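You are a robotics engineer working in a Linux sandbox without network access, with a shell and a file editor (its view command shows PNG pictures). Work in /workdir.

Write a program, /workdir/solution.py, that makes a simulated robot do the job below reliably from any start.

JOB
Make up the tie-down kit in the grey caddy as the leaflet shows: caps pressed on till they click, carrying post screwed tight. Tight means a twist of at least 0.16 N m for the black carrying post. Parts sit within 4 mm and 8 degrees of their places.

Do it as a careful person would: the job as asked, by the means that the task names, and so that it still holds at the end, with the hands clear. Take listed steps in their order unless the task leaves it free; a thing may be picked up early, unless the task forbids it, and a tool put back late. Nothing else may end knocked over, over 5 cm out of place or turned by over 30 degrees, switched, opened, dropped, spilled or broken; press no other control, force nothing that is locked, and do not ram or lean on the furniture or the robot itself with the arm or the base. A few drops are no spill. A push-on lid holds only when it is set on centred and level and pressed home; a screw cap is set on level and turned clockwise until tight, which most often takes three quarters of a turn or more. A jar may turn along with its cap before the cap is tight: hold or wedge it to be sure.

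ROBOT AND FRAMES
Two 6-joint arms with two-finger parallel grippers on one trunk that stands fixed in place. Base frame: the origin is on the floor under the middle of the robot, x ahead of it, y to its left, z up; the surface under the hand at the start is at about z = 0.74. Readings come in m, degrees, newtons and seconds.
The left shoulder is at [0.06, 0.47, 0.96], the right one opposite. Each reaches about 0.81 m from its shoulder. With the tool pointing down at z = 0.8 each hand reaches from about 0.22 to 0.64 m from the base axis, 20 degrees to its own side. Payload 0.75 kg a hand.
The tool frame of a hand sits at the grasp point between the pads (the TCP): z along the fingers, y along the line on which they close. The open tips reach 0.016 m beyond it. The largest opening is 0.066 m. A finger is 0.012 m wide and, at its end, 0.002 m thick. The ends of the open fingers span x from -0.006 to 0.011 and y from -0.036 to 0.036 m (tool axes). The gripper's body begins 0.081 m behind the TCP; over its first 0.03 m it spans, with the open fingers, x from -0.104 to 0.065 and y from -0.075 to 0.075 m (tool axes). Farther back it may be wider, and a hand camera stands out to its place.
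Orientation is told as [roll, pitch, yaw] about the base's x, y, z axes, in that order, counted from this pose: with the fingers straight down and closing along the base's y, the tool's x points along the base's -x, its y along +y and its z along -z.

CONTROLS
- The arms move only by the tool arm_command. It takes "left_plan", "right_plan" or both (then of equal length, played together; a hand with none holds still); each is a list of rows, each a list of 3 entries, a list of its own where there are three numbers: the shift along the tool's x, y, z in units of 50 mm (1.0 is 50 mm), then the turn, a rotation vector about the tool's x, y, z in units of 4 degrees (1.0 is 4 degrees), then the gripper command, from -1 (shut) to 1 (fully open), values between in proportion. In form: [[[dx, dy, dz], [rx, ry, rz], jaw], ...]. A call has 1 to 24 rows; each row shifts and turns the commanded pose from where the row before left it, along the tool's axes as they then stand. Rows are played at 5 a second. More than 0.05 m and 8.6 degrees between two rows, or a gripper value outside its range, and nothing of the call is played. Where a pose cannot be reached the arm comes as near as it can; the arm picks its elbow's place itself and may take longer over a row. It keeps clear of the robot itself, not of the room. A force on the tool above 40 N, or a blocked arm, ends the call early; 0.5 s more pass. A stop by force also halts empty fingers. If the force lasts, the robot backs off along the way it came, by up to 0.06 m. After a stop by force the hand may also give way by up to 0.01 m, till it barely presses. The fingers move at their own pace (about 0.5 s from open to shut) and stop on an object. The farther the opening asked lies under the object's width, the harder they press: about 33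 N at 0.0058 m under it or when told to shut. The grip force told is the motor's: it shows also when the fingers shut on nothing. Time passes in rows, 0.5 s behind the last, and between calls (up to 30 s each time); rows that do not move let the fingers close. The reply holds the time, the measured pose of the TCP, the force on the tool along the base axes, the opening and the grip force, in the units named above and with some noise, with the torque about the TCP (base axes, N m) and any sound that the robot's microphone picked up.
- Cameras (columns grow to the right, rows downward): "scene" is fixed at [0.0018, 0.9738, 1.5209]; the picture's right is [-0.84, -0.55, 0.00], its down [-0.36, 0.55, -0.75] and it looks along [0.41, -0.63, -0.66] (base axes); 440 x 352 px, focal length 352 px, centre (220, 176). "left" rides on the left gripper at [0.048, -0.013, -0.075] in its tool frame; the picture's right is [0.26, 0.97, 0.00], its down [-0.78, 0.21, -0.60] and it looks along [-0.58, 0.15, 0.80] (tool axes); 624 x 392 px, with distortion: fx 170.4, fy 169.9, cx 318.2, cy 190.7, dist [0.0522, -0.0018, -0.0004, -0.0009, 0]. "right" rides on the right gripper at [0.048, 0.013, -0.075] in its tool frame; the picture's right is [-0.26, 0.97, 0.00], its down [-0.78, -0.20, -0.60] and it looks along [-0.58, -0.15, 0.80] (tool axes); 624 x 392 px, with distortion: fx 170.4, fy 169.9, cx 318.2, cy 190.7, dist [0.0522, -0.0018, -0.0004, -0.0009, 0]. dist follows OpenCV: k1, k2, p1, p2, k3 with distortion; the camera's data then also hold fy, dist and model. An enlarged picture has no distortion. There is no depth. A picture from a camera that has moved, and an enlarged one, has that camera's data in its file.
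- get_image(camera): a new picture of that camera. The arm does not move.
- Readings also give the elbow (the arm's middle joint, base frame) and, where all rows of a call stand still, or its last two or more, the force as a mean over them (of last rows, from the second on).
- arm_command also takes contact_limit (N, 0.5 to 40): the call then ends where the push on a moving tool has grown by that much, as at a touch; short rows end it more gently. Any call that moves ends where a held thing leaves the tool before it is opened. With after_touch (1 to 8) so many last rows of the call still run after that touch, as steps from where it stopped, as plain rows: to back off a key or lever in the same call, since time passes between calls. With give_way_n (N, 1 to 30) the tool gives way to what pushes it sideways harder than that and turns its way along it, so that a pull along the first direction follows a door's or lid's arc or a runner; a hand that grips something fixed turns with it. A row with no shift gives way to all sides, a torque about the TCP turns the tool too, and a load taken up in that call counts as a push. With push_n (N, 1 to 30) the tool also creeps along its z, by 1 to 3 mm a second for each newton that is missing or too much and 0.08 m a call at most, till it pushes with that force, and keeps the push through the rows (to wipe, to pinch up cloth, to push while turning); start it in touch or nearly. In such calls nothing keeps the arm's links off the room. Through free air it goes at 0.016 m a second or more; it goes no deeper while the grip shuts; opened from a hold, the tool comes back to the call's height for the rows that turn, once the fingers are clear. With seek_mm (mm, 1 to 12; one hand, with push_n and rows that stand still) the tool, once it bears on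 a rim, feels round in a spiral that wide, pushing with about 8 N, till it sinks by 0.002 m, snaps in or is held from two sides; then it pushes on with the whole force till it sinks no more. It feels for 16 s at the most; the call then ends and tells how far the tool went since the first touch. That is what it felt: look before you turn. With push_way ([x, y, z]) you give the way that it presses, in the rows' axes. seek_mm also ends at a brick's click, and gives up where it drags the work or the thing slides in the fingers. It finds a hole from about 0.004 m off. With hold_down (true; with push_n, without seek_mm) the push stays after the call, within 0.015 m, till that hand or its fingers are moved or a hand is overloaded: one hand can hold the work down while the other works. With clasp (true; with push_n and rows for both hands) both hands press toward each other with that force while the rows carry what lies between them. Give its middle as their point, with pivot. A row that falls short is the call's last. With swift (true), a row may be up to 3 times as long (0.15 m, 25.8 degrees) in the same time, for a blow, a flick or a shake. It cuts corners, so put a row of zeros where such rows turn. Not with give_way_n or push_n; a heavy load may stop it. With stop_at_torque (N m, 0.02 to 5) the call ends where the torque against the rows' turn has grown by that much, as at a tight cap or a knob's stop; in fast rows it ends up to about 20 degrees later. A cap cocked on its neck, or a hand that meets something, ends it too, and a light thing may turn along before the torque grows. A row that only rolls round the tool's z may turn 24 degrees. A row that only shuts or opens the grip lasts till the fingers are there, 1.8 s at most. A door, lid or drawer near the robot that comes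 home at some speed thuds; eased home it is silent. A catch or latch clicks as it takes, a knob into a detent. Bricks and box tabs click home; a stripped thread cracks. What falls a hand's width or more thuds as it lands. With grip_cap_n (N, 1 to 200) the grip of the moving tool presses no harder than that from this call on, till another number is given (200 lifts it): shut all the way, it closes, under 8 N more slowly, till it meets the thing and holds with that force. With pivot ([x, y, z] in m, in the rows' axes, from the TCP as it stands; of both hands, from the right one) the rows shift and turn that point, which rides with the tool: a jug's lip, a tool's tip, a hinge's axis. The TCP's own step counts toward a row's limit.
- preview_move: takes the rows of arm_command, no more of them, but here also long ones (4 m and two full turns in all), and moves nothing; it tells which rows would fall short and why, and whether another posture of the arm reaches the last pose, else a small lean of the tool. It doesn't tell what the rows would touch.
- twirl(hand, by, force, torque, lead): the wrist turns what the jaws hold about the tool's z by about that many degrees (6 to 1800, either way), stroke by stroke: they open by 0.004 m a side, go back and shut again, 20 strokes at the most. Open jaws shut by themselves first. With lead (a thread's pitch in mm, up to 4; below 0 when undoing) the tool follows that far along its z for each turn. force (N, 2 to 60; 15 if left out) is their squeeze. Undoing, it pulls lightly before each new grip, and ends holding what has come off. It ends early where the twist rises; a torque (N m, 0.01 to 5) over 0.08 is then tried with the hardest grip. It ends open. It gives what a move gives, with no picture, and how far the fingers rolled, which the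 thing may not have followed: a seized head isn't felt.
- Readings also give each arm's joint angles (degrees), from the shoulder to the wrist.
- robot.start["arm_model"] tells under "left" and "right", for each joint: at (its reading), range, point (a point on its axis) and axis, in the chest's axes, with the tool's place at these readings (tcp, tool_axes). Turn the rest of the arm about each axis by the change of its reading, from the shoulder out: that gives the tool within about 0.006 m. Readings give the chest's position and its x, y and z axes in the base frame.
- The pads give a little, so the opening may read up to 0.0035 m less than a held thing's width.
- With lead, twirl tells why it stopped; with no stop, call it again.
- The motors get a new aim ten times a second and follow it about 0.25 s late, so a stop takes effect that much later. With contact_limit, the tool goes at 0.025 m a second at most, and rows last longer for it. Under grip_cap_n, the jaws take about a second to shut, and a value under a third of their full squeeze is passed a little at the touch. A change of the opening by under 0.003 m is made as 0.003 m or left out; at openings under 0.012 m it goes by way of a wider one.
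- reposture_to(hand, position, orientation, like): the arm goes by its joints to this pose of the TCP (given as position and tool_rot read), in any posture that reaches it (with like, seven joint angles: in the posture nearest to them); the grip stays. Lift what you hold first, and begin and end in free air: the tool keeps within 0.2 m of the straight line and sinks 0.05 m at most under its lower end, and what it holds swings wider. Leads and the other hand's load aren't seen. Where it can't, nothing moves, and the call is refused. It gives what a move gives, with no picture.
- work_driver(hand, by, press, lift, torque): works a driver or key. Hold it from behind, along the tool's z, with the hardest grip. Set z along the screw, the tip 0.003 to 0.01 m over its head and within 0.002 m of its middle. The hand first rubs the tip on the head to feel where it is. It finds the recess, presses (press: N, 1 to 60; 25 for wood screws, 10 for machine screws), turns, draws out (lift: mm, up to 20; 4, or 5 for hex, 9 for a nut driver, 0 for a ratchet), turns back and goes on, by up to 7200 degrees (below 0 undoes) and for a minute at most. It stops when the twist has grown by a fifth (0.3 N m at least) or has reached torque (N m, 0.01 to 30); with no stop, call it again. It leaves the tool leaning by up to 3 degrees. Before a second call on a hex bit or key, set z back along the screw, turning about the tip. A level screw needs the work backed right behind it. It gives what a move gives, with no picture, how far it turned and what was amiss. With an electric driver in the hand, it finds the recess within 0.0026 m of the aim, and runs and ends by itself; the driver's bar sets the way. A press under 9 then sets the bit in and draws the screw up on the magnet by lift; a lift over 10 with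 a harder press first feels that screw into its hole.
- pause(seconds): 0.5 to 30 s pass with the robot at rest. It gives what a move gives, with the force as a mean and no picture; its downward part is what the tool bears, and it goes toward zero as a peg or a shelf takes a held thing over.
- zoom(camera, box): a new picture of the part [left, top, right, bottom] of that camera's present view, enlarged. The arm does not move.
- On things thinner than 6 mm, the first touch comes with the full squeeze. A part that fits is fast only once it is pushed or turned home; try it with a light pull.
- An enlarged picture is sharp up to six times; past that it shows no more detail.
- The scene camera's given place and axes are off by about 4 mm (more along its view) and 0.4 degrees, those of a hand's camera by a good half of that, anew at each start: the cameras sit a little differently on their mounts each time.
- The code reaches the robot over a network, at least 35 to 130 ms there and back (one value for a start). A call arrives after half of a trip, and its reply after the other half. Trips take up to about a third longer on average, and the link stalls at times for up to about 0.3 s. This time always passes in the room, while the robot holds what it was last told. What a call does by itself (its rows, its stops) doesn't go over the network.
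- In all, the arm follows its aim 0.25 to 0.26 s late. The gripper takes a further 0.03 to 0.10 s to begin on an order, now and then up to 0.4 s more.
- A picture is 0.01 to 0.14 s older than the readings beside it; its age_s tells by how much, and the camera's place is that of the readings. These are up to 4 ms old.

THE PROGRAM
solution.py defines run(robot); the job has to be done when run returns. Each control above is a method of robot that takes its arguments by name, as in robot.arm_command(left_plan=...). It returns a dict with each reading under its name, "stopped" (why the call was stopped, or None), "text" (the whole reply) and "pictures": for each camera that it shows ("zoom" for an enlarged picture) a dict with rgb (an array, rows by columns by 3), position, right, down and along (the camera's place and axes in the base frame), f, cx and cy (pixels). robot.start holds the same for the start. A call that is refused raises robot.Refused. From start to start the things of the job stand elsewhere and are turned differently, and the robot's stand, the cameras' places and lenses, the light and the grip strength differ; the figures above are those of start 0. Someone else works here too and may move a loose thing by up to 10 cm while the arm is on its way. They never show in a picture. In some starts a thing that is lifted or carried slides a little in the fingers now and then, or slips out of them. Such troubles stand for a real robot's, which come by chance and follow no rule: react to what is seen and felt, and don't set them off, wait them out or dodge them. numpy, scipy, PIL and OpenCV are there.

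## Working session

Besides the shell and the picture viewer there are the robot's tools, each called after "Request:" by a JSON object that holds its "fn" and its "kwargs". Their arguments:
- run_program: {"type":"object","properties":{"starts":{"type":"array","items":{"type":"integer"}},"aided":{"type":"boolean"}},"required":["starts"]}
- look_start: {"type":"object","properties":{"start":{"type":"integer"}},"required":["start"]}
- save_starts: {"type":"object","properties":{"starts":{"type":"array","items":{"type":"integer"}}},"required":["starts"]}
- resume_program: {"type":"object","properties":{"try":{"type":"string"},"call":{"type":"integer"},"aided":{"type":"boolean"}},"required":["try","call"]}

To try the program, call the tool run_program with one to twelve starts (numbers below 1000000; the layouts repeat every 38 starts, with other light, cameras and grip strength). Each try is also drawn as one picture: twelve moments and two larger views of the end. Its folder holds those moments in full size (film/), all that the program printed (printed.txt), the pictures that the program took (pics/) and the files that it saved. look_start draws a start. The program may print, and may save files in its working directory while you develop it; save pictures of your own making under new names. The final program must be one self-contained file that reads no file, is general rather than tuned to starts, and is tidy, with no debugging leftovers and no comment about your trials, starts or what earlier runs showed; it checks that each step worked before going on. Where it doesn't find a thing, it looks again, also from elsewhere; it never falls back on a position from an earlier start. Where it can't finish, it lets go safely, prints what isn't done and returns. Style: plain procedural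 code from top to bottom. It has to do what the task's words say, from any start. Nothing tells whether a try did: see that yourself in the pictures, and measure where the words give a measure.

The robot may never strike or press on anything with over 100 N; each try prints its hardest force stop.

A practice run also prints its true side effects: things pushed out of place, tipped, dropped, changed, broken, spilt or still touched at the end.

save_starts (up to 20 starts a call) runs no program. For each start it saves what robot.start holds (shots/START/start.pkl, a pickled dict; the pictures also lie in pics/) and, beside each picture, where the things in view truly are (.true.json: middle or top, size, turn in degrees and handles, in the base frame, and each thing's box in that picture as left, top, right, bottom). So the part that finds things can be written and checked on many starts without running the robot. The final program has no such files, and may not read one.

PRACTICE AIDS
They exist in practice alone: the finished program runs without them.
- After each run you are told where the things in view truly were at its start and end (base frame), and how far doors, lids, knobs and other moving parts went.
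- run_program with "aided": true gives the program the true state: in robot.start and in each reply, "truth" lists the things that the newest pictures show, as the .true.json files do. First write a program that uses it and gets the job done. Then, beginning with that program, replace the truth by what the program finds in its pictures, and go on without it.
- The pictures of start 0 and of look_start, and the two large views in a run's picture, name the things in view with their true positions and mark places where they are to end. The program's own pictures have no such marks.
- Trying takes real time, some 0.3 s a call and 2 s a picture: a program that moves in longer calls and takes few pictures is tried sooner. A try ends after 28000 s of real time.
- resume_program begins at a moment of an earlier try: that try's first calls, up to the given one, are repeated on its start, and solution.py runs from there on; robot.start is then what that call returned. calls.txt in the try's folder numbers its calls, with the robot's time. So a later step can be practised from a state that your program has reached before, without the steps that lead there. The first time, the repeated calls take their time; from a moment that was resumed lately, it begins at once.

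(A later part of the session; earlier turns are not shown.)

```bash
cd /workdir && cat src/90_run.py && cat t74.py && cat t93.py
```

```text
# ---------------------------------------------------------------- the job

def begin(robot):
    """Sets up what is known at the start, and lifts both hands."""
    cell.clear()
    cell.update(robot=robot, failures=(Trouble, robot.Refused, ValueError, cv2.error), heard="", misses=[], fallen=set(),
                state=np.zeros(33), covariance=np.diag(np.r_[ERROR_SPREAD, ERROR_SPREAD, 0, 0, 0] ** 2))
    loose[:] = doubtful[:] = seated[:] = []
    take_readings(robot.start)
    for n, hand in enumerate(HANDS):
        arm, lens = arms[hand], robot.start["pictures"][hand]
        mount = inv(forward(hand, arm["q"])) @ given_pose(lens)
        arm.update({"errors": cell["state"][15 * n:15 * n + 15], "lens": lens, "given mount": mount, "mount": mount.copy(),
                    "lag": np.zeros((2, 6)), "asked": OPEN, "load": None, "parked": False, "tips": []})
        resync(hand)
        move(hand, raised(tool(hand), max(0, 1.0 - tool(hand)[2, 3])))


def fetch(kind, seat):
    """Gets a part of this kind into a hand that can put it on the seat, a fallen one first; returns that hand."""
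    if cell["at seat"] and kind not in FASTENED and not any(part["kind"] == kind and part["stray"] for part in loose):
        cell["at seat"] = False
        hand = grip_on_seat(kind, seat)
        move(hand, raised(tool(hand), ENTRY[kind] * MM - seat[2, 3] + 0.012), step=0.01)
        put_aside(hand)
    if not any(part["kind"] == kind for part in loose):
        find_stray(survey(), kind, cell["last seen"], False)
    parts = [part for part in loose if part["kind"] == kind]
    if not parts:
        raise Trouble(f"no {kind} is in sight")
    parts = [part for part in parts if part["stray"]] or parts
    part = min(parts, key=lambda part: min(plan(part, seat)[0], BLOCKED) - 5 * part["score"])
    for _ in range(7):
        hand, stop = take(part, seat)
        if stop is None:
            return hand
        part = set_down(hand, stop)
    raise Trouble(f"the {kind} didn't get near enough to its seat")


def bring(kind, seat, urgent):
    """Brings a part of this kind onto its seat; returns the hand, which still holds it."""
    hand = next((hand for hand in HANDS if holding(hand)), None)
    if not hand:
        slide_caddy(urgent or kind in FASTENED)
        hand = fetch(kind, seat)
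    insert(hand, seat)
    return hand


def finish(hand, kind, seat):
    """Fastens a part that is on its seat where the leaflet asks for it, lets it go and checks that it sits well."""
    cell["last seen"] = caddy_pose() @ seat
    if kind == "post" and holding(hand) and askew(hand):
        let_go(hand, 0.04)
    if kind == "post" and not holding(hand):
        hand = grip_on_seat(kind, seat)
    try:
        if kind == "post":
            screw_on(hand)
    finally:
        if arms[hand]["load"]:
            let_go(hand, 0.04)
    if kind == "cap":
        click_on(hand, seat)
    if on_seat(hand, kind, seat) is None:
        raise Trouble(f"the {kind} doesn't sit on its seat")


def recover(kind, seat):
    """After a failed step, draws the hand up and looks what has changed. Returns the hand if the part is on its seat."""
    hand = min(HANDS, key=lambda hand: arms[hand]["parked"])
    arm, caddy = arms[hand], caddy_pose()
    resync(hand)
    if arm["load"]:
        cell["last seen"] = load_pose(hand)
    if not holding(hand):
        arm["load"] = None
        stay(hand, 2, min(OPEN, max(arm["asked"], arm["gap"] + 0.008)))
    move(hand, raised(tool(hand), np.clip(TABLE + 0.13 - tool(hand)[2, 3], 0.02, 0.08)), step=0.015)
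    place = centre(kind, cell["last seen"])
    pics = look_near(hand, place)
    if sum(map(learn_from, pics)) > 1:
        find_caddy(hand)
    if arm["load"]:
        note_parts(pics)
        if norm(offset(caddy, caddy_pose()) / spread(10, 3)) < 1:
            put_aside(hand)
        return None
    if norm((place - centre(kind, caddy @ seat))[:2]) < 0.06:
        look_near(hand, centre(kind, caddy_pose() @ seat), 1)
        if on_seat(hand, kind, seat, PROUD.get(kind, 0.0)) is not None:
            return hand
    if cell["handled"] or len(misses(kind, place)) > 1:
        cell["fallen"].add(kind)
        find_stray(pics, kind, cell["last seen"], kind in ("buckle", "guard"))
    note_parts(pics)
    return None


def fit_in(kind, seat):
    """Does one step of the leaflet, trying again where it fails; returns whether it is done."""
    cell.update({"handled": False, "at seat": False, "heard": ""})
    for attempt in range(18):
        try:
            hand = recover(kind, seat) if attempt else None
            finish(hand or bring(kind, seat, attempt > 1), kind, seat)
            seated.append((kind, seat))
            return True
        except cell["failures"] as trouble:
            print(trouble)
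    return False


def withdraw():
    """Sets down what is still held and takes both hands clear."""
    for hand in HANDS:
        with suppress(*cell["failures"]):
            if holding(hand):
                put_aside(hand)
        with suppress(*cell["failures"]):
            park(hand)


def run(robot):
    """Looks the table over, does the leaflet's steps in their order, and takes the hands clear."""
    begin(robot)
    for _ in range(3):
        with suppress(*cell["failures"]):
            survey()
            cell["last seen"] = caddy_pose()
            break
    for kind, seat in SEATS:
        if "last seen" not in cell or not fit_in(kind, seat):
            break
    withdraw()
    left = [kind for kind, _ in SEATS[len(seated):]]
    print("Not done: " + ", ".join(left) if left else "The kit is made up.")
# whole pictures with the logged best fits: t74.py run:call ...
exec(open('off.py').read())
ims=[]
for a in sys.argv[1:]:
    run,c=a.split(':'); p=restore(run,int(c)); F=[f for f in loadL(run)['fits'] if f['call']==p['call']]
    best=[max([f for f in F if f['kind']==k],key=lambda f:f['found']) for k in dict.fromkeys(f['kind'] for f in F)]
    im=draw(p,[f['u'][::1 if f['kind']=='caddy' else 3] for f in best]); cv2.putText(im,f"{run[9:]}:{p['call']} "+' '.join('%s %.2f'%(f['kind'],f['found']) for f in best),(3,14),0,.5,(0,255,255),1); ims.append(im)
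tile(ims,2)
exec(open('/workdir/off.py').read())
import glob,os
np.set_printoptions(precision=2,suppress=True,linewidth=200)
R={}
for d in sorted(glob.glob('runs/03[456]_*')):
    run=os.path.basename(d); L=loadL(run)
    for f in L['fits']:
        if f['by']!='<genexpr>' or f['kind'] not in ('blue','yellow'): continue
        P=L['pics'].get(f['call'])
        if not P or 'on_seat' not in P['by']: continue
        p=restore(run,f['call']); cover=cv2.imdecode(f['cover'],0)
        out=[]
        for s in (2,0.5):
            sg=f['sigma'].copy(); sg[3:5]=s*DEG
            T,found,_=fit(p,f['kind'],f['T0'],cover,sg,*f['args'])
            a,z,an=misfit(f['kind'],T,f['T0']); out+= [found,a/MM,z/MM,an/DEG]
        R.setdefault(f['kind'],[]).append(out)
        if out[0]<.63 or out[4]<.63 or out[3]>4 or abs(out[6])>2.5: print(run,f['call'],f['kind'],np.array(out))
for k,v in R.items(): print(k,len(v),'\n',np.percentile(v,[0,5,50,95,100],axis=0))
```

```bash
cd /workdir && cat src/50_see.py
```

```text
# ---------------------------------------------------------------- pictures, the caddy and the arms' errors

GRID = 0.004
BIN_HEIGHT = 0.138
LIP, PLATE = 0.177, 0.6
ORIGIN = np.array([0.0, -0.8])
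PLACES = np.stack(np.meshgrid(np.arange(250), np.arange(500), indexing="ij"), -1) * GRID + ORIGIN
ERROR_SPREAD = np.r_[np.array([2, 2, 3]) * MM, np.array([0.5, 1, 1, 2, 2, 4]) * DEG, spread(1.5, 0.8)]
SLOTS = {"left": np.r_[0:15, 30:33], "right": np.r_[15:33]}

loose = []
doubtful = []
seated = []


def given_pose(pic):
    T = shift(*pic["position"])
    T[:3, :3] = Rotation.from_matrix(np.stack([pic["right"], pic["down"], pic["along"]], 1)).as_matrix()
    return T


def look(hand, point=None, zoom=1.0):
    """A picture without distortion from a hand's camera, enlarged round a point of the room."""
    arm = arms[hand]
    half = np.array(arm["lens"]["rgb"].shape[1::-1]) / 2
    middle = half
    if point is not None:
        X = apply(inv(tool(hand) @ arm["mount"]), np.asarray(point))
        middle = pixels(arm["lens"], X * [1, 1, 1 / (1 + 0.05 * (X[0] ** 2 + X[1] ** 2) / X[2] ** 2)])
    middle = np.clip(middle, half / zoom, 2 * half - half / zoom)
    box = [int(round(v)) for v in np.r_[middle - half / zoom, middle + half / zoom]]
    pic = dict(cell["robot"].zoom(camera=hand, box=box)["pictures"]["zoom"], hand=hand, gap=arm["gap"], load=arm["load"])
    pic["q"] = arm["q"] = backward(hand, given_pose(pic) @ inv(arm["given mount"]))
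    pic["smooth"] = cv2.GaussianBlur(pic["rgb"].astype(np.float32), (0, 0), 0.7)
    return pic


def camera(pic):
    return true_tool(pic["hand"], pic["q"]) @ arms[pic["hand"]]["mount"]


def hidden(pic, things=(), with_load=True):
    """What the hand's fingers and their load hide, and these things, each given as (kind, pose in the room)."""
    hand, view = inv(arms[pic["hand"]]["mount"]), inv(camera(pic))
    mask = paint(pic, blank(pic), finger_solids(pic["gap"]), hand)
    if with_load and pic["load"]:
        paint(pic, mask, SOLIDS[pic["load"]["kind"]], hand @ pic["load"]["held"])
    for kind, pose in things:
        paint(pic, mask, SOLIDS[kind], view @ pose)
    return grown(mask, 2 + int(pic["f"] / 130))


def screened(pic, kind, T):
    """What the fingers and the things on the map of heights hide of a part at the pose T (camera frame)."""
    C, mask = camera(pic), blank(pic)
    points, u, _ = edges(pic, PATTERNS[kind], T, mask)
    X = apply(C @ T, points)[:, None]
    sight = X + (C[:3, 3] - X) * np.linspace(0.03, 0.8, 80)[:, None]
    behind = (sight[..., 2] - TABLE < height_at("heights", sight) - 2 * MM).any(1)
    mask[tuple(np.round(u[behind, ::-1]).astype(int).T)] = 1
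    return grown(mask, 7) | hidden(pic, with_load=False)


def in_caddy(caddy):
    return [(kind, caddy @ seat) for kind, seat in seated]


def all_pixels(rows, columns):
    return np.indices((rows, columns))[::-1].transpose(1, 2, 0)


def behind_plate(pic):
    """What the plate hides on which the arms stand; its lip juts out a little above the table."""
    heights = np.minimum([0.033, 0.103], camera(pic)[2, 3] - TABLE - 0.03)
    spots = np.array([on_table(pic, all_pixels(*blank(pic).shape), height) for height in heights])
    return ((spots[..., 0] < LIP + 6 * MM) & (np.abs(spots[..., 1]) < PLATE)).any(0)


def mat_shades(pic):
    """The colour that bare mat would have at each pixel; it is dim along the plate's lip."""
    usual = arms[pic["hand"]]["mat"]
    x, y, _ = np.moveaxis(on_table(pic, all_pixels(*blank(pic).shape)), -1, 0)
    r, g, _ = np.moveaxis(pic["smooth"] / usual, -1, 0)
    mat = (r < 1.12 * g) & (g < 1.1) & (x < LIP + 0.06) & (np.abs(y) < PLATE - 0.04)
    mat &= (hidden(pic) == 0) & ~behind_plate(pic)
    samples = [(strip, pic["smooth"][mat][np.abs(x[mat] - strip) < 0.003]) for strip in LIP + np.arange(-0.03, 0.06, 0.005)]
    strips, shades = zip(*[(strip, np.median(rgb, 0)) for strip, rgb in samples if len(rgb) > 40], (LIP + 0.06, usual))
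    dim = np.dstack([np.interp(x, strips, channel) for channel in np.transpose(shades)])
    return usual + (dim - usual) * np.clip((PLATE + 0.02 - np.abs(y[..., None])) / 0.06, 0, 1)


def colours(pic):
    """Masks of the mat and of what may be each kind of part, by their colours against the mat's."""
    if "colours" not in pic:
        r, g, b = np.moveaxis(np.log((pic["smooth"] + 8) / (mat_shades(pic) + 8)), -1, 0)
        red, blue = r - g, b - g
        mat = (np.abs(red) < 0.1) & (np.abs(blue) < 0.1) & (g > -0.75)
        plain = ~mat & (np.abs(red - 0.15) < 0.25) & (np.abs(blue - 0.1) < 0.25)
        dark, orange = plain & (g < -0.55), blue < 0.1 - 0.25 * red
        pic["colours"] = {"mat": mat, "buckle": plain, "guard": dark, "post": dark, "lever": plain & (g < -0.35),
                          "black": plain & (g < -1.15), "guard top": plain & (red > 0.13), "sheen": plain & (g < 0),
                          "hook": (red > 0.5) & ~orange, "cap": (red > 0.55) & orange, "blue": blue > 0.42,
                          "yellow": (red > 0.15) & (red <= 0.55) & (blue < -0.4)}
    return pic["colours"]


def mat_colour(pics):
    rgb = np.vstack([pic["smooth"][::3, ::3].reshape(-1, 3) for pic in pics])
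    return np.median(rgb[(rgb[:, 1] > 1.1 * rgb[:, 0]) & (rgb[:, 1] > 1.03 * rgb[:, 2]) & (rgb[:, 1] > 50)], 0)


def lifted(pic, mask, points):
    """A picture's mask at points of the room; 0 outside the view."""
    X = apply(inv(camera(pic)), points)
    u = np.clip(pixels(pic, X), -10, 2000).astype(np.float32)
    return cv2.remap(mask.astype(np.float32), u[..., 0], u[..., 1], cv2.INTER_LINEAR) * (X[..., 2] > 0.01)


def on_table(pic, u, height=0.0):
    C = camera(pic)
    ray = rays(pic, np.asarray(u, float)) @ C[:3, :3].T
    return C[:3, 3] + ray * (TABLE + height - C[2, 3]) / np.minimum(ray[..., 2:], -0.01)


def votes(pics, colour, height=0.0):
    """For each place of a level plane: how many pictures show it, and how many show this colour there."""
    points = np.dstack([PLACES, np.full(PLACES.shape[:2], TABLE + height)])
    shown, coloured = np.zeros((2,) + PLACES.shape[:2], np.float32)
    for pic in pics:
        clear = hidden(pic) == 0
        shown += lifted(pic, clear, points)
        coloured += lifted(pic, clear & colours(pic)[colour], points)
    return shown, coloured


def calibrate_fingers(pics):
    """Moves the camera's place on its hand to where the open fingertips show in these pictures."""
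    arm = arms[pics[0]["hand"]]
    given, fits = inv(arm["given mount"]), []
    shifts = grid(1.2 * MM, *[(np.eye(3)[axis], -mm * MM, mm * MM) for axis, mm in enumerate((8, 8, 16))])
    for pic in pics:
        T = scan(pic, "finger", [given], shifts, blank(pic), 3.0)[0]
        cover = grown(paint(pic, blank(pic), finger_solids(OPEN)[2:], T), int(pic["f"] / 12))
        fits.append(fit(pic, "finger", T, cover, spread(4, 0.05), (12, 8, 5, 3, 2)))
    best = max(found for _, found, _ in fits)
    arm["mount"][:3, 3] = np.median([inv(T)[:3, 3] for T, found, _ in fits if found >= 0.85 * best], 0)


def caddy_pose():
    x, y, yaw = cell["state"][30:]
    return flat(x, y, TABLE, yaw)


def over_caddy(place, margin=0.0):
    return (np.abs(apply(inv(caddy_pose()), place)[..., :2]) < np.array([0.16, 0.1]) + margin).all(-1)


def doubt_caddy(mm, degrees):
    cell["covariance"][30:, 30:] += np.diag([mm * MM, mm * MM, degrees * DEG]) ** 2


def expected_caddy(pic, x):
    """The caddy in the camera's frame for a guess of this arm's errors and of the caddy's place, and its slopes."""
    def pose(v):
        return inv(true_tool(pic["hand"], pic["q"], v[:15]) @ arms[pic["hand"]]["mount"]) @ flat(v[15], v[16], TABLE, v[17])
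    T = pose(x)
    return T, np.array([offset(T, pose(x + step)) for step in np.eye(18) * 1e-5]).T / 1e-5


def learn(pic, T, info):
    """A Kalman step on the arms' errors and the caddy's place. A sighting that doesn't agree is turned down."""
    slots, start, P = SLOTS[pic["hand"]], cell["state"], cell["covariance"]
    noise = adjoint(inv(T)) * spread(0.6, 0.2)
    noise = noise @ noise.T + 2 * inv(info + np.diag(spread(50, 10) ** -2))
    x = start
    for _ in range(3):
        expected, H = expected_caddy(pic, x[slots])
        miss = offset(expected, T) + H @ (x - start)[slots]
        S = H @ P[np.ix_(slots, slots)] @ H.T + noise
        gain = P[:, slots] @ H.T @ inv(S)
        x = start + gain @ miss
    if miss @ inv(S) @ miss > 40:
        return False
    cell["state"][:], cell["covariance"] = x, P - gain @ S @ gain.T
    return True


def sight_caddy(pic, pose, rough, things=()):
    """Fits the caddy near a pose of the room; returns it in the camera's frame, the share found and the information."""
    view = inv(camera(pic))
    cover = hidden(pic, in_caddy(pose) + list(things))
    about_lens = shift(*inv(view @ pose)[:3, 3])
    if not rough:
        sigma = np.r_[4 * MM, 4 * MM, 1.2 * MM, 0.35 * DEG, 0.35 * DEG, 1.5 * DEG]
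        return fit(pic, "caddy", view @ pose, cover, sigma, (10, 6, 4, 2.5, 2), about_lens)
    poses = [view @ pose @ spin(2, turn * DEG) for turn in range(-8, 9, 2)]
    step = max(1 * MM, 1.5 * norm((view @ pose)[:3, 3]) / pic["f"])
    shifts = grid(step, *[(view[:3, axis], -0.035, 0.035) for axis in (0, 1)])
    T = scan(pic, "caddy", poses, shifts, cover, 1.5)[0]
    return fit(pic, "caddy", T, cover, spread(20, 4), (12, 8, 6, 4, 2.5, 2))


def share_in_view(pic, caddy):
    """The share of the caddy that a picture shows from high enough above."""
    points = apply(caddy, CADDY_POINTS)
    sight = camera(pic)[:3, 3] - points
    return (lifted(pic, hidden(pic) == 0, points[None]) * (sight[:, 2] > 0.42 * norm(sight, axis=1))).mean()


def right_way_round(pic, T):
    """By how much the ribs and pegs fit a picture better with the caddy at T (camera frame) than turned about."""
    pattern = [], marks(1.5, RIBS_AND_PEGS)
    found = [fit(pic, "caddy", pose, hidden(pic), spread(1, 0.3), (3, 2), pattern=pattern)[1]
             for pose in (T, T @ spin(2, np.pi))]
    return found[0] - found[1]


def locate_caddy(pics):
    """Searches wide pictures for a patch of the caddy's size with mat round it, and fits the caddy there."""
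    shown, bare = votes(pics, "mat")
    filled = (shown - 2 * bare) / (shown + 0.2)
    best = (-np.inf,)
    for yaw in cell["state"][32] + np.arange(-88, 92, 4) * DEG:
        spots = np.abs((np.indices((111, 111)).transpose(1, 2, 0) - 55) * GRID @ spin(2, yaw)[:2, :2])
        beyond = (spots - [0.162, 0.102]).max(2)
        inside, rim = (beyond < 0) & (beyond > -0.04), (beyond > 0.006) & (beyond < 0.03)
        scores = cv2.filter2D(filled, -1, (inside / inside.sum() - rim / rim.sum()).astype(np.float32),
                              borderType=cv2.BORDER_CONSTANT)
        best = max(best, (scores.max(), *PLACES.reshape(-1, 2)[scores.argmax()], yaw))
    _, x, y, yaw = best
    pose = flat(x, y, TABLE, yaw)
    views = sorted(pics, key=lambda pic: -share_in_view(pic, pose))[:4]
    sightings = [(pic, *sight_caddy(pic, pose, True)) for pic in views if share_in_view(pic, pose) > 0.35]
    if not seated and sum(right_way_round(pic, T) for pic, T, _, _ in sightings) < 0:
        yaw += np.pi
        sightings = [(pic, *sight_caddy(pic, flat(x, y, TABLE, yaw), True)) for pic, _, _, _ in sightings]
    enough = max([0.45] + [found - 0.2 for _, _, found, _ in sightings])
    good = [sighting for sighting in sightings if sighting[2] > enough]
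    if good:
        cell["state"][30:] = x, y, yaw
        doubt_caddy(40, 10)
    return any([learn(pic, T, info) for pic, T, _, info in good])


# ---------------------------------------------------------------- loose parts

def centre(kind, pose):
    return apply(pose, MIDDLES[kind])


def grounded(kind, pose):
    """A pose shifted so that the part's middle is over the origin and its lowest point at z = 0."""
    return shift(*-centre(kind, pose)[:2], -apply(pose, POINTS[kind])[:, 2].min()) @ pose


@cache
def lying(kind):
    """The poses in which a part may stand ready on a floor."""
    whole = 180 if kind == "buckle" else 360
    return [grounded(kind, spin(2, yaw * DEG) @ rest) for rest in RESTS[kind]
            for yaw in range(0, whole, 360 if kind in ROUND + ("post",) and rest[2, 2] > 0.9 else 10)]


@cache
def tumbled(kind):
    """Poses turned every way, about 15 degrees apart; guards and coils are the same upside down."""
    return [grounded(kind, spin(2, yaw * DEG) @ spin(0, lean * DEG) @ spin(2, 2 * np.pi * way / ways))
            for lean in range(0, 91 if kind in ("guard", "blue", "yellow") else 181, 15) for yaw in range(0, 360, 15)
            for ways in [1 if kind in ROUND + ("post",) else round(23 * np.sin(lean * DEG)) + 1] for way in range(ways)]


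def lean_of(kind, poses):
    """The angle by which a part is tipped from the way it should lie."""
    lean = np.arccos(np.clip(poses[..., 2, 2], -1, 1))
    if kind == "post":
        return np.minimum(lean, np.abs(lean - np.pi / 2))
    return np.minimum(lean, np.pi - lean) if kind in ("guard", "blue", "yellow") else lean


def set_aside_known(pic, stray=None):
    """Marks what the robot and the caddy hide as no evidence. The kind of a stray may lie in the caddy or on its like."""
    things = in_caddy(caddy_pose())
    if stray:
        things = [(kind, pose) for kind, pose in things if alike(kind, stray)]
        things += [("fittings", caddy_pose())] * (stray in PLAIN)
    things += [("caddy", caddy_pose())] * (not stray)
    plate, cover = behind_plate(pic), hidden(pic, things)
    if pic["load"]:
        cover |= grown(colours(pic)[pic["load"]["kind"]].astype(np.uint8), 2)
    pic.update(clear=(cover == 0) & ~plate, plate=plate, shared=0.4 * bool(stray))


def alike(kind, other):
    return kind == other or kind in PLAIN and other in PLAIN


def match(pic, place, kind, poses, reach=20):
    """Lays a part's outline, for each of these poses on the table under a place, best on the colours near that place.

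    Returns the scores, and for each pose the line of sight on which the place would then lie.
    """
    C = camera(pic)
    ahead = (place - C[:3, 3]) / norm(place - C[:3, 3])
    V = C @ nudge(np.r_[0, 0, 0, Rotation.align_vectors([C[:3, :3].T @ ahead], [[0, 0, 1]])[0].as_rotvec()])
    narrow = {"f": norm(place - C[:3, 3]) / (1.5 * MM), "cx": 45, "cy": 45}
    points = apply(V, rays(narrow, all_pixels(90 + 2 * reach, 90 + 2 * reach) - reach))
    kind = "lever" if kind == "buckle" and over_caddy(place, 0.02) else kind
    own = lifted(pic, np.where(pic["plate"], 0.4, colours(pic)[kind] * np.maximum(pic["clear"], pic["shared"])), points)
    beside = lifted(pic, colours(pic)[kind] & pic["clear"], points)
    if kind in PLAIN and not over_caddy(place, 0.02):
        beside = lifted(pic, ~colours(pic)["mat"] & pic["clear"], points)
        own = np.maximum(own, 0.8 * lifted(pic, colours(pic)["sheen"] & pic["clear"], points))
    if kind == "buckle":
        own = own - 0.4 * lifted(pic, colours(pic)["black"] & pic["clear"], points)
< truncated lines 316-333 >
... sights[best] * (place[2] - lens[2]) / sights[best, 2]
        found.append((scores[best], kind, shift(x, y, TABLE) @ (poses or lying(kind))[best]))
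    return max(found, key=lambda result: result[0])


def recheck(pic, part, reach):
    """Matches a part again as it lies; returns the score and the pose."""
    place = centre(part["kind"], part["pose"])
    return recognise(pic, place, [part["kind"]], [shift(*-place[:2], -TABLE) @ part["pose"]], reach)[::2]


def grain(pic, place):
    """The size of a pixel at a place."""
    sight = place - camera(pic)[:3, 3]
    depth = max(sight @ camera(pic)[:3, 2], 0.01)
    return depth / pic["f"] * np.sqrt(depth / norm(sight))


def patches(pic, kind, known):
    """The places on the table of patches in a kind's colour that the known parts don't explain."""
    rest = colours(pic)[kind] & pic["clear"] & (hidden(pic, [(part["kind"], part["pose"]) for part in known]) == 0)
    rest = cv2.morphologyEx(rest.astype(np.uint8), cv2.MORPH_OPEN, np.ones((2, 2), np.uint8))
    found = [(stats[4], on_table(pic, middle, 0.012)) for stats, middle in zip(*cv2.connectedComponentsWithStats(rest)[2:])]
    return [place for area, place in found[1:]
            if 2e-4 < area * grain(pic, place) ** 2 < 8e-3 and grain(pic, place) < 0.003 and map_value("table", place)]


def gap_between(part, other):
    return norm(centre(part["kind"], part["pose"]) - centre(other["kind"], other["pose"]))


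def in_sight(pic, part):
    return lifted(pic, pic["clear"], apply(part["pose"], POINTS[part["kind"]])[None]).mean() > 0.85


def in_plate(part):
    """Whether a part would reach into the plate, so that it can't be there."""
    x, y, z = apply(part["pose"], POINTS[part["kind"]]).T
    return ((x < LIP - 6 * MM) & (np.abs(y) < PLATE - 0.04) & (z > TABLE + 0.038)).any()


def parts_in(pic):
    """The loose parts that a picture seems to show on the table. One that is largely hidden there counts for less."""
    found = []
    for kinds in (["hook"], ["blue"], ["yellow"], ["cap"], PLAIN, PLAIN):
        for place in patches(pic, kinds[0], found):
            score, kind, pose = recognise(pic, place, kinds)
            part = {"kind": kind, "pose": pose, "score": score, "stray": False}
            if score > 0.5 and not in_plate(part) and all(gap_between(part, other) > 0.02 for other in found):
                found.append(dict(part, score=score if in_sight(pic, part) else 0.75 * score))
    return found


def misses(kind, place):
    """The poses near a place in which a part of this kind was reached for in vain."""
    return [part["pose"] for part in cell["misses"]
            if part["kind"] == kind and norm(centre(kind, part["pose"]) - place) < 0.03]


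def support(part, pics):
    """How well the pictures that show a part's place agree with it, the nearer ones first."""
    place, weights, scores = centre(part["kind"], part["pose"]), [0.02], [part["score"]]
    for pic in pics:
        if in_sight(pic, part) and grain(pic, place) < 0.003:
            weights.append((0.3 / norm(place - camera(pic)[:3, 3])) ** 4)
            scores.append(recheck(pic, part, 7)[0])
    return np.average(scores, weights=weights) * 0.8 ** len(misses(part["kind"], place))


def overlap(part, other):
    """Whether two parts of much the same colour can't both be where they seem to be."""
    if not alike(part["kind"], other["kind"]):
        return False
    hulls = [cv2.convexHull(apply(p["pose"], POINTS[p["kind"]])[:, :2].astype(np.float32) / MM) for p in (part, other)]
    shared = cv2.intersectConvexConvex(*hulls)[0] / min(map(cv2.contourArea, hulls))
    return shared > 0.3 or gap_between(part, other) < 0.04


def missing(kind):
    """How many parts of a kind are neither in the caddy, nor in a hand, nor known to lie somewhere."""
    known = [part["kind"] for part in loose] + [arms[hand]["load"]["kind"] for hand in HANDS if arms[hand]["load"]]
    return sum(wanted == kind for wanted, _ in SEATS[len(seated):]) - known.count(kind)


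def forget(part):
    loose[:] = [other for other in loose if other is not part]


def note_parts(pics):
    """Renews the list of loose parts with what these pictures show.

    It holds no more of a kind than the kit needs; the rest is doubtful, and the hands only keep clear of it.
    """
    for pic in pics:
        set_aside_known(pic)
    candidates = [part for pic in pics for part in parts_in(pic)] + loose + doubtful
    for part in candidates:
        part["score"] = support(part, pics)
    known = [id(part) for part in loose]
    candidates.sort(key=lambda part: -part["score"] - 0.08 * (id(part) in known))
    loose[:] = doubtful[:] = []
    for part in candidates:
        if part["score"] > 0.35 and missing(part["kind"]) > 0 and not any(overlap(part, other) for other in loose):
            loose.append(part)
    for part in candidates:
        likely = part["score"] > (0.45 if part["kind"] == "guard" else 0.55) and not part["stray"]
        if likely and not any(overlap(part, other) for other in loose + doubtful):
            doubtful.append(part)


def tumbled_at(pics, place, kind, before):
    """The score and the pose of a part that lies any way up near a place; before is its pose when last seen."""
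    poses = np.array(tumbled(kind))
    axes = poses[:, :3, 2]
    propped = over_caddy(place, 0.035) or any(apart(shift(*place), part["pose"]) < 0.06 for part in loose)
    prior = 0.02 * axes @ before[:3, 2] - 3 * placed(poses, MIDDLES[kind][None])[:, 0, 2]
    prior -= prior.max() + 0.12 * (np.abs(np.abs(axes[:, 2]) - 0.5) < 0.49) * (not propped)
    prior -= 0.06 * sum(np.abs(axes @ pose[:3, 2]) > 0.9 for pose in misses(kind, place))
    likely = np.argsort(-match(pics[0], place, kind, poses)[0] - prior)[:250]
    scores, sights = map(np.array, zip(*[match(pic, place, kind, poses[likely]) for pic in pics]))
    best = (scores.mean(0) + prior[likely]).argmax()
    across = [np.eye(3) - np.outer(sight, sight) / (sight @ sight) for sight in sights[:, best]]
    lenses = [camera(pic)[:3, 3] for pic in pics]
    meet = np.linalg.solve(sum(across) + 0.001 * np.eye(3), sum(map(np.dot, across, lenses)) + 0.001 * place)
    floor = FLOOR * MM * over_caddy(meet, -0.005)
    height = meet[2] - place[2] if meet[2] - place[2] > floor + 6 * MM else floor
    scatter = max(norm(A @ (meet - lens)) for A, lens in zip(across, lenses))
    return scores[:, best].mean() - 10 * scatter, shift(*meet[:2], TABLE + height) @ poses[likely[best]]


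def find_stray(pics, kind, before, wary):
    """Searches for a part that may have fallen, also in the caddy, and adds it to the loose parts.

    A wary search asks for the better a match the farther that is from the pose before.
    """
    found, tried = [], []
    for pic in pics:
        set_aside_known(pic, kind)
    places = [place for pic in pics for place in patches(pic, "lever" if kind == "buckle" else kind, loose)]
    for place in sorted(places, key=lambda place: norm(place - before[:3, 3]) + 0.3 * (not map_value("was bare", place))):
        views = [pic for pic in pics if lifted(pic, hidden(pic) == 0, place + ring(0, 0, 0, 15)[None]).mean() > 0.8]
        if len(tried) < 8 and len(views) > 1 and all(norm(place - other) > 0.03 for other in tried):
            tried.append(place)
            score, pose = tumbled_at(sorted(views, key=lambda pic: grain(pic, place))[:3], place, kind, before)
            score -= 0.15 * (not map_value("was bare", centre(kind, pose)))
            ready = np.sin(lean_of(kind, pose)) < 0.3 and not over_caddy(centre(kind, pose), 0.012)
            part = {"kind": kind, "pose": laid_flat(kind, pose) if ready else pose, "score": score, "stray": not ready}
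            needed = 0.45 + 4 * wary * max(0, gap_between(part, dict(part, pose=before)) - (0.12 if ready else 0.03))
            if score > needed and all(gap_between(part, other) > 0.02 for other in loose if alike(kind, other["kind"])):
                found.append(part)
    if found and missing(kind) > 0:
        loose.append(max(found, key=lambda part: part["score"]))


def slot_ahead(pic, T):
    """Above 0 where a buckle fitted at T lies the right way round: its slot's end differs in colour from the lever."""
    ends = []
    for y in (0, 15, -15):
        points = np.array([[(x, y + along, 12) for x in range(-8, 9, 2)] for along in range(-4, 5)]) * MM
        r, g, b = np.log(sample(pic["smooth"], pixels(pic, apply(T, points))).reshape(-1, 3).T + 8)
        ends.append(np.stack([3 * (r - g), 3 * (b - g), g], 1))
    lever = np.median(ends[0], 0)
    return norm(ends[1] - lever, axis=1).mean() - norm(ends[2] - lever, axis=1).mean()


def fit_buckle(pic, near, cover, sigma):
    """Fits a buckle on the mat, turned any way, by its outline, its bright bars and its dark lever."""
    shifts, fits = grid(1.5 * MM, *[(near[:3, axis], -0.012, 0.012) for axis in (0, 1)]), []
    for start in scan(pic, "buckle top", near @ spin(2, np.arange(0, 360, 10) * DEG), shifts, cover, 2.0)[:4]:
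        for way in fit(pic, "buckle top", start, cover, sigma, (6, 4, 2.5))[0] @ spin(2, np.array([0, np.pi])):
            T, found, _ = fit(pic, "buckle", way, cover, sigma / [2, 2, 1, 1, 1, 2], (4, 2.5, 2))
            others = sum(fit(pic, kind, T, cover, spread(0.7, 0.5), (3, 2))[1] for kind in ("buckle top", "lever"))
            fits.append((found + others + 0.3 * slot_ahead(pic, T), T, found))
    return max(fits, key=lambda result: result[0])[1:]


def laid_flat(kind, pose):
    """The nearest pose in which the part rests on the table."""
    rest = max(RESTS[kind], key=lambda rest: rest[2, :3] @ pose[2, :3])
    turn = (pose @ inv(rest))[:2, :2]
    level = flat(0, 0, TABLE, np.arctan2(turn[1, 0] - turn[0, 1], turn[0, 0] + turn[1, 1])) @ rest
    return shift(*(centre(kind, pose) - centre(kind, level))[:2], 0) @ level


def shows_underside(pic, kind, T):
    """Whether a cap fitted at T shows its hole, or a buckle a bright plate instead of its dark lever."""
    spots = {"cap": (ring(0, 0, 14.5, 2, 8), ring(0, 0, 14.5, 9, 16)),
             "buckle": (ring(0, -3, 12.5, 6, 12), np.vstack([rect(0, 0, 13.7, 15.1, y) for y in (3, 9, 15)]))}[kind]
    inner, outer = (np.median(sample(pic["smooth"], pixels(pic, apply(T, points))[None]).sum(-1)) for points in spots)
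    return (inner < 0.72 * outer) == (kind == "cap")


def facets(kind):
    """The turns about its axis that change a part's outline, though they don't matter."""
    return spin(2, np.array([0, 15, 30] if kind == "post" else [0]) * DEG)


def guess_pose(pic, place, kind, poses):
    """The score and the pose of the best match near a place, and once more from there if that is some way off."""
    score, _, pose = recognise(pic, place, [kind], poses)
    if score > 0.2 and norm(centre(kind, pose) - place) > 0.02:
        score, _, pose = recognise(pic, centre(kind, pose), [kind], poses)
    return score, pose


def fit_lying(pic, kind, pose):
    """Fits a part that rests on the table at about this pose; returns it in the camera's frame, and the share found."""
    view, cover = inv(camera(pic)), hidden(pic) | pic["plate"]
    sigma = np.r_[5 * MM, 5 * MM, 1.5 * MM, 0.5 * DEG, 0.5 * DEG, 8 * DEG]
    if kind == "buckle":
        return fit_buckle(pic, view @ pose, cover, sigma)
    kind = "guard top" if kind == "guard" else kind
    middle, starts = shift(*centre(kind, pose)), [view @ pose]
    if kind == "post":
        poses = view @ middle @ spin(2, np.arange(-9, 10, 3) * DEG) @ inv(middle) @ pose
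        shifts = grid(1.5 * MM, *[(view[:3, axis], -0.024, 0.024) for axis in (0, 1)])
        starts += scan(pic, kind, poses, shifts, cover, 2.5)[:1]
    return best_fit(fit(pic, kind, start @ turn, cover, sigma, (10, 7, 4, 2.5, 2), inv(pose @ turn) @ middle)
                    for start in starts for turn in facets(kind))[:2]


def measure(pic, part):
    """Renews a part that should rest on the table by its edges. Returns its pose as this hand sees it, or None."""
    kind, poses, results = part["kind"], lying(part["kind"]), []
    looks = {"guard": [("guard top", poses), (kind, poses)], "post": [(kind, poses[:1]), (kind, poses[1:])],
             "hook": [(kind, poses + [grounded("hook", pose @ FLIPS["hook"]) for pose in lying("hook")])]}
    set_aside_known(pic)
    pic["shared"] = 0.8 * (kind == "post")
    for shape, ways in looks.get(kind, [(kind, poses)]):
        score, pose = guess_pose(pic, centre(shape, part["pose"]), shape, ways)
        if score > 0.35 and (kind != "buckle" or score > recognise(pic, centre(kind, pose), PLAIN)[0] - 0.08):
            results.append((score, *fit_lying(pic, kind, pose)))
    if not results:
        return None
    _, T, found = max(results, key=lambda result: result[0] + 2.5 * result[2])
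    score = max(result[0] for result in results)
    if kind in ("buckle", "cap") and kind in cell["fallen"] and score > 0.55 and shows_underside(pic, kind, T):
        T, found = T @ FLIPS[kind], max(found, score)
    if found < {"cap": 0.5, "post": 0.52, "guard": 0.15}.get(kind, 0.25) or score + found < 0.9:
        return None
    pose = camera(pic) @ T
    stray = pose[2, 2] < -0.5
    part.update(pose=pose if stray else laid_flat(kind, pose), score=max(score, found), stray=stray)
    return raised(part["pose"], (centre(kind, pose) - centre(kind, part["pose"]))[2])


def inspect(hand, part):
    """A loose part's pose as this hand finds it in a close picture; None if it isn't where it was.

    A stray is found by its outline alone, and so is a part whose edges have failed to show several times.
    """
    place = centre(part["kind"], part["pose"])
    pic = look(hand, place, 1.9)
    if not part["stray"]:
        pose = measure(pic, part)
        if pose is not None or len(misses(part["kind"], place)) < 2:
            return pose
    set_aside_known(pic, part["kind"])
    score, pose = recheck(pic, part, 10)
    if score < (0.35 if part["stray"] else 0.55):
        return None
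    part.update(pose=pose, stray=True)
    return pose


def map_value(name, points):
    index = np.clip(np.round((points[..., :2] - ORIGIN) / GRID).astype(int), 0, np.array(PLACES.shape[:2]) - 1)
    return cell[name][index[..., 0], index[..., 1]]


def large_patches(mask):
    mask = cv2.morphologyEx(mask.astype(np.uint8), cv2.MORPH_OPEN, np.ones((3, 3), np.uint8))
    _, labels, stats, _ = cv2.connectedComponentsWithStats(mask)
    return (stats[labels, 4] > 300) & (labels > 0)


def map_table(pics):
    """The table is the hull of the bare mat. What stands on it is in the hands' way, also the blue bin's wide rim."""
    cell["bare"] = large_patches(votes(pics, "mat")[1] > 0.8)
    hull = cv2.convexHull(cv2.findNonZero(cell["bare"].astype(np.uint8)))
    cell["table"] = cv2.fillConvexPoly(np.zeros(PLACES.shape[:2], np.uint8), hull, 1)
    shown, blue = votes(pics, "blue", BIN_HEIGHT - 0.015)
    cell["bin"] = grown(large_patches((shown > 1.5) & (blue > 0.7 * shown) & ~cell["bare"]).astype(np.uint8), 5)
```

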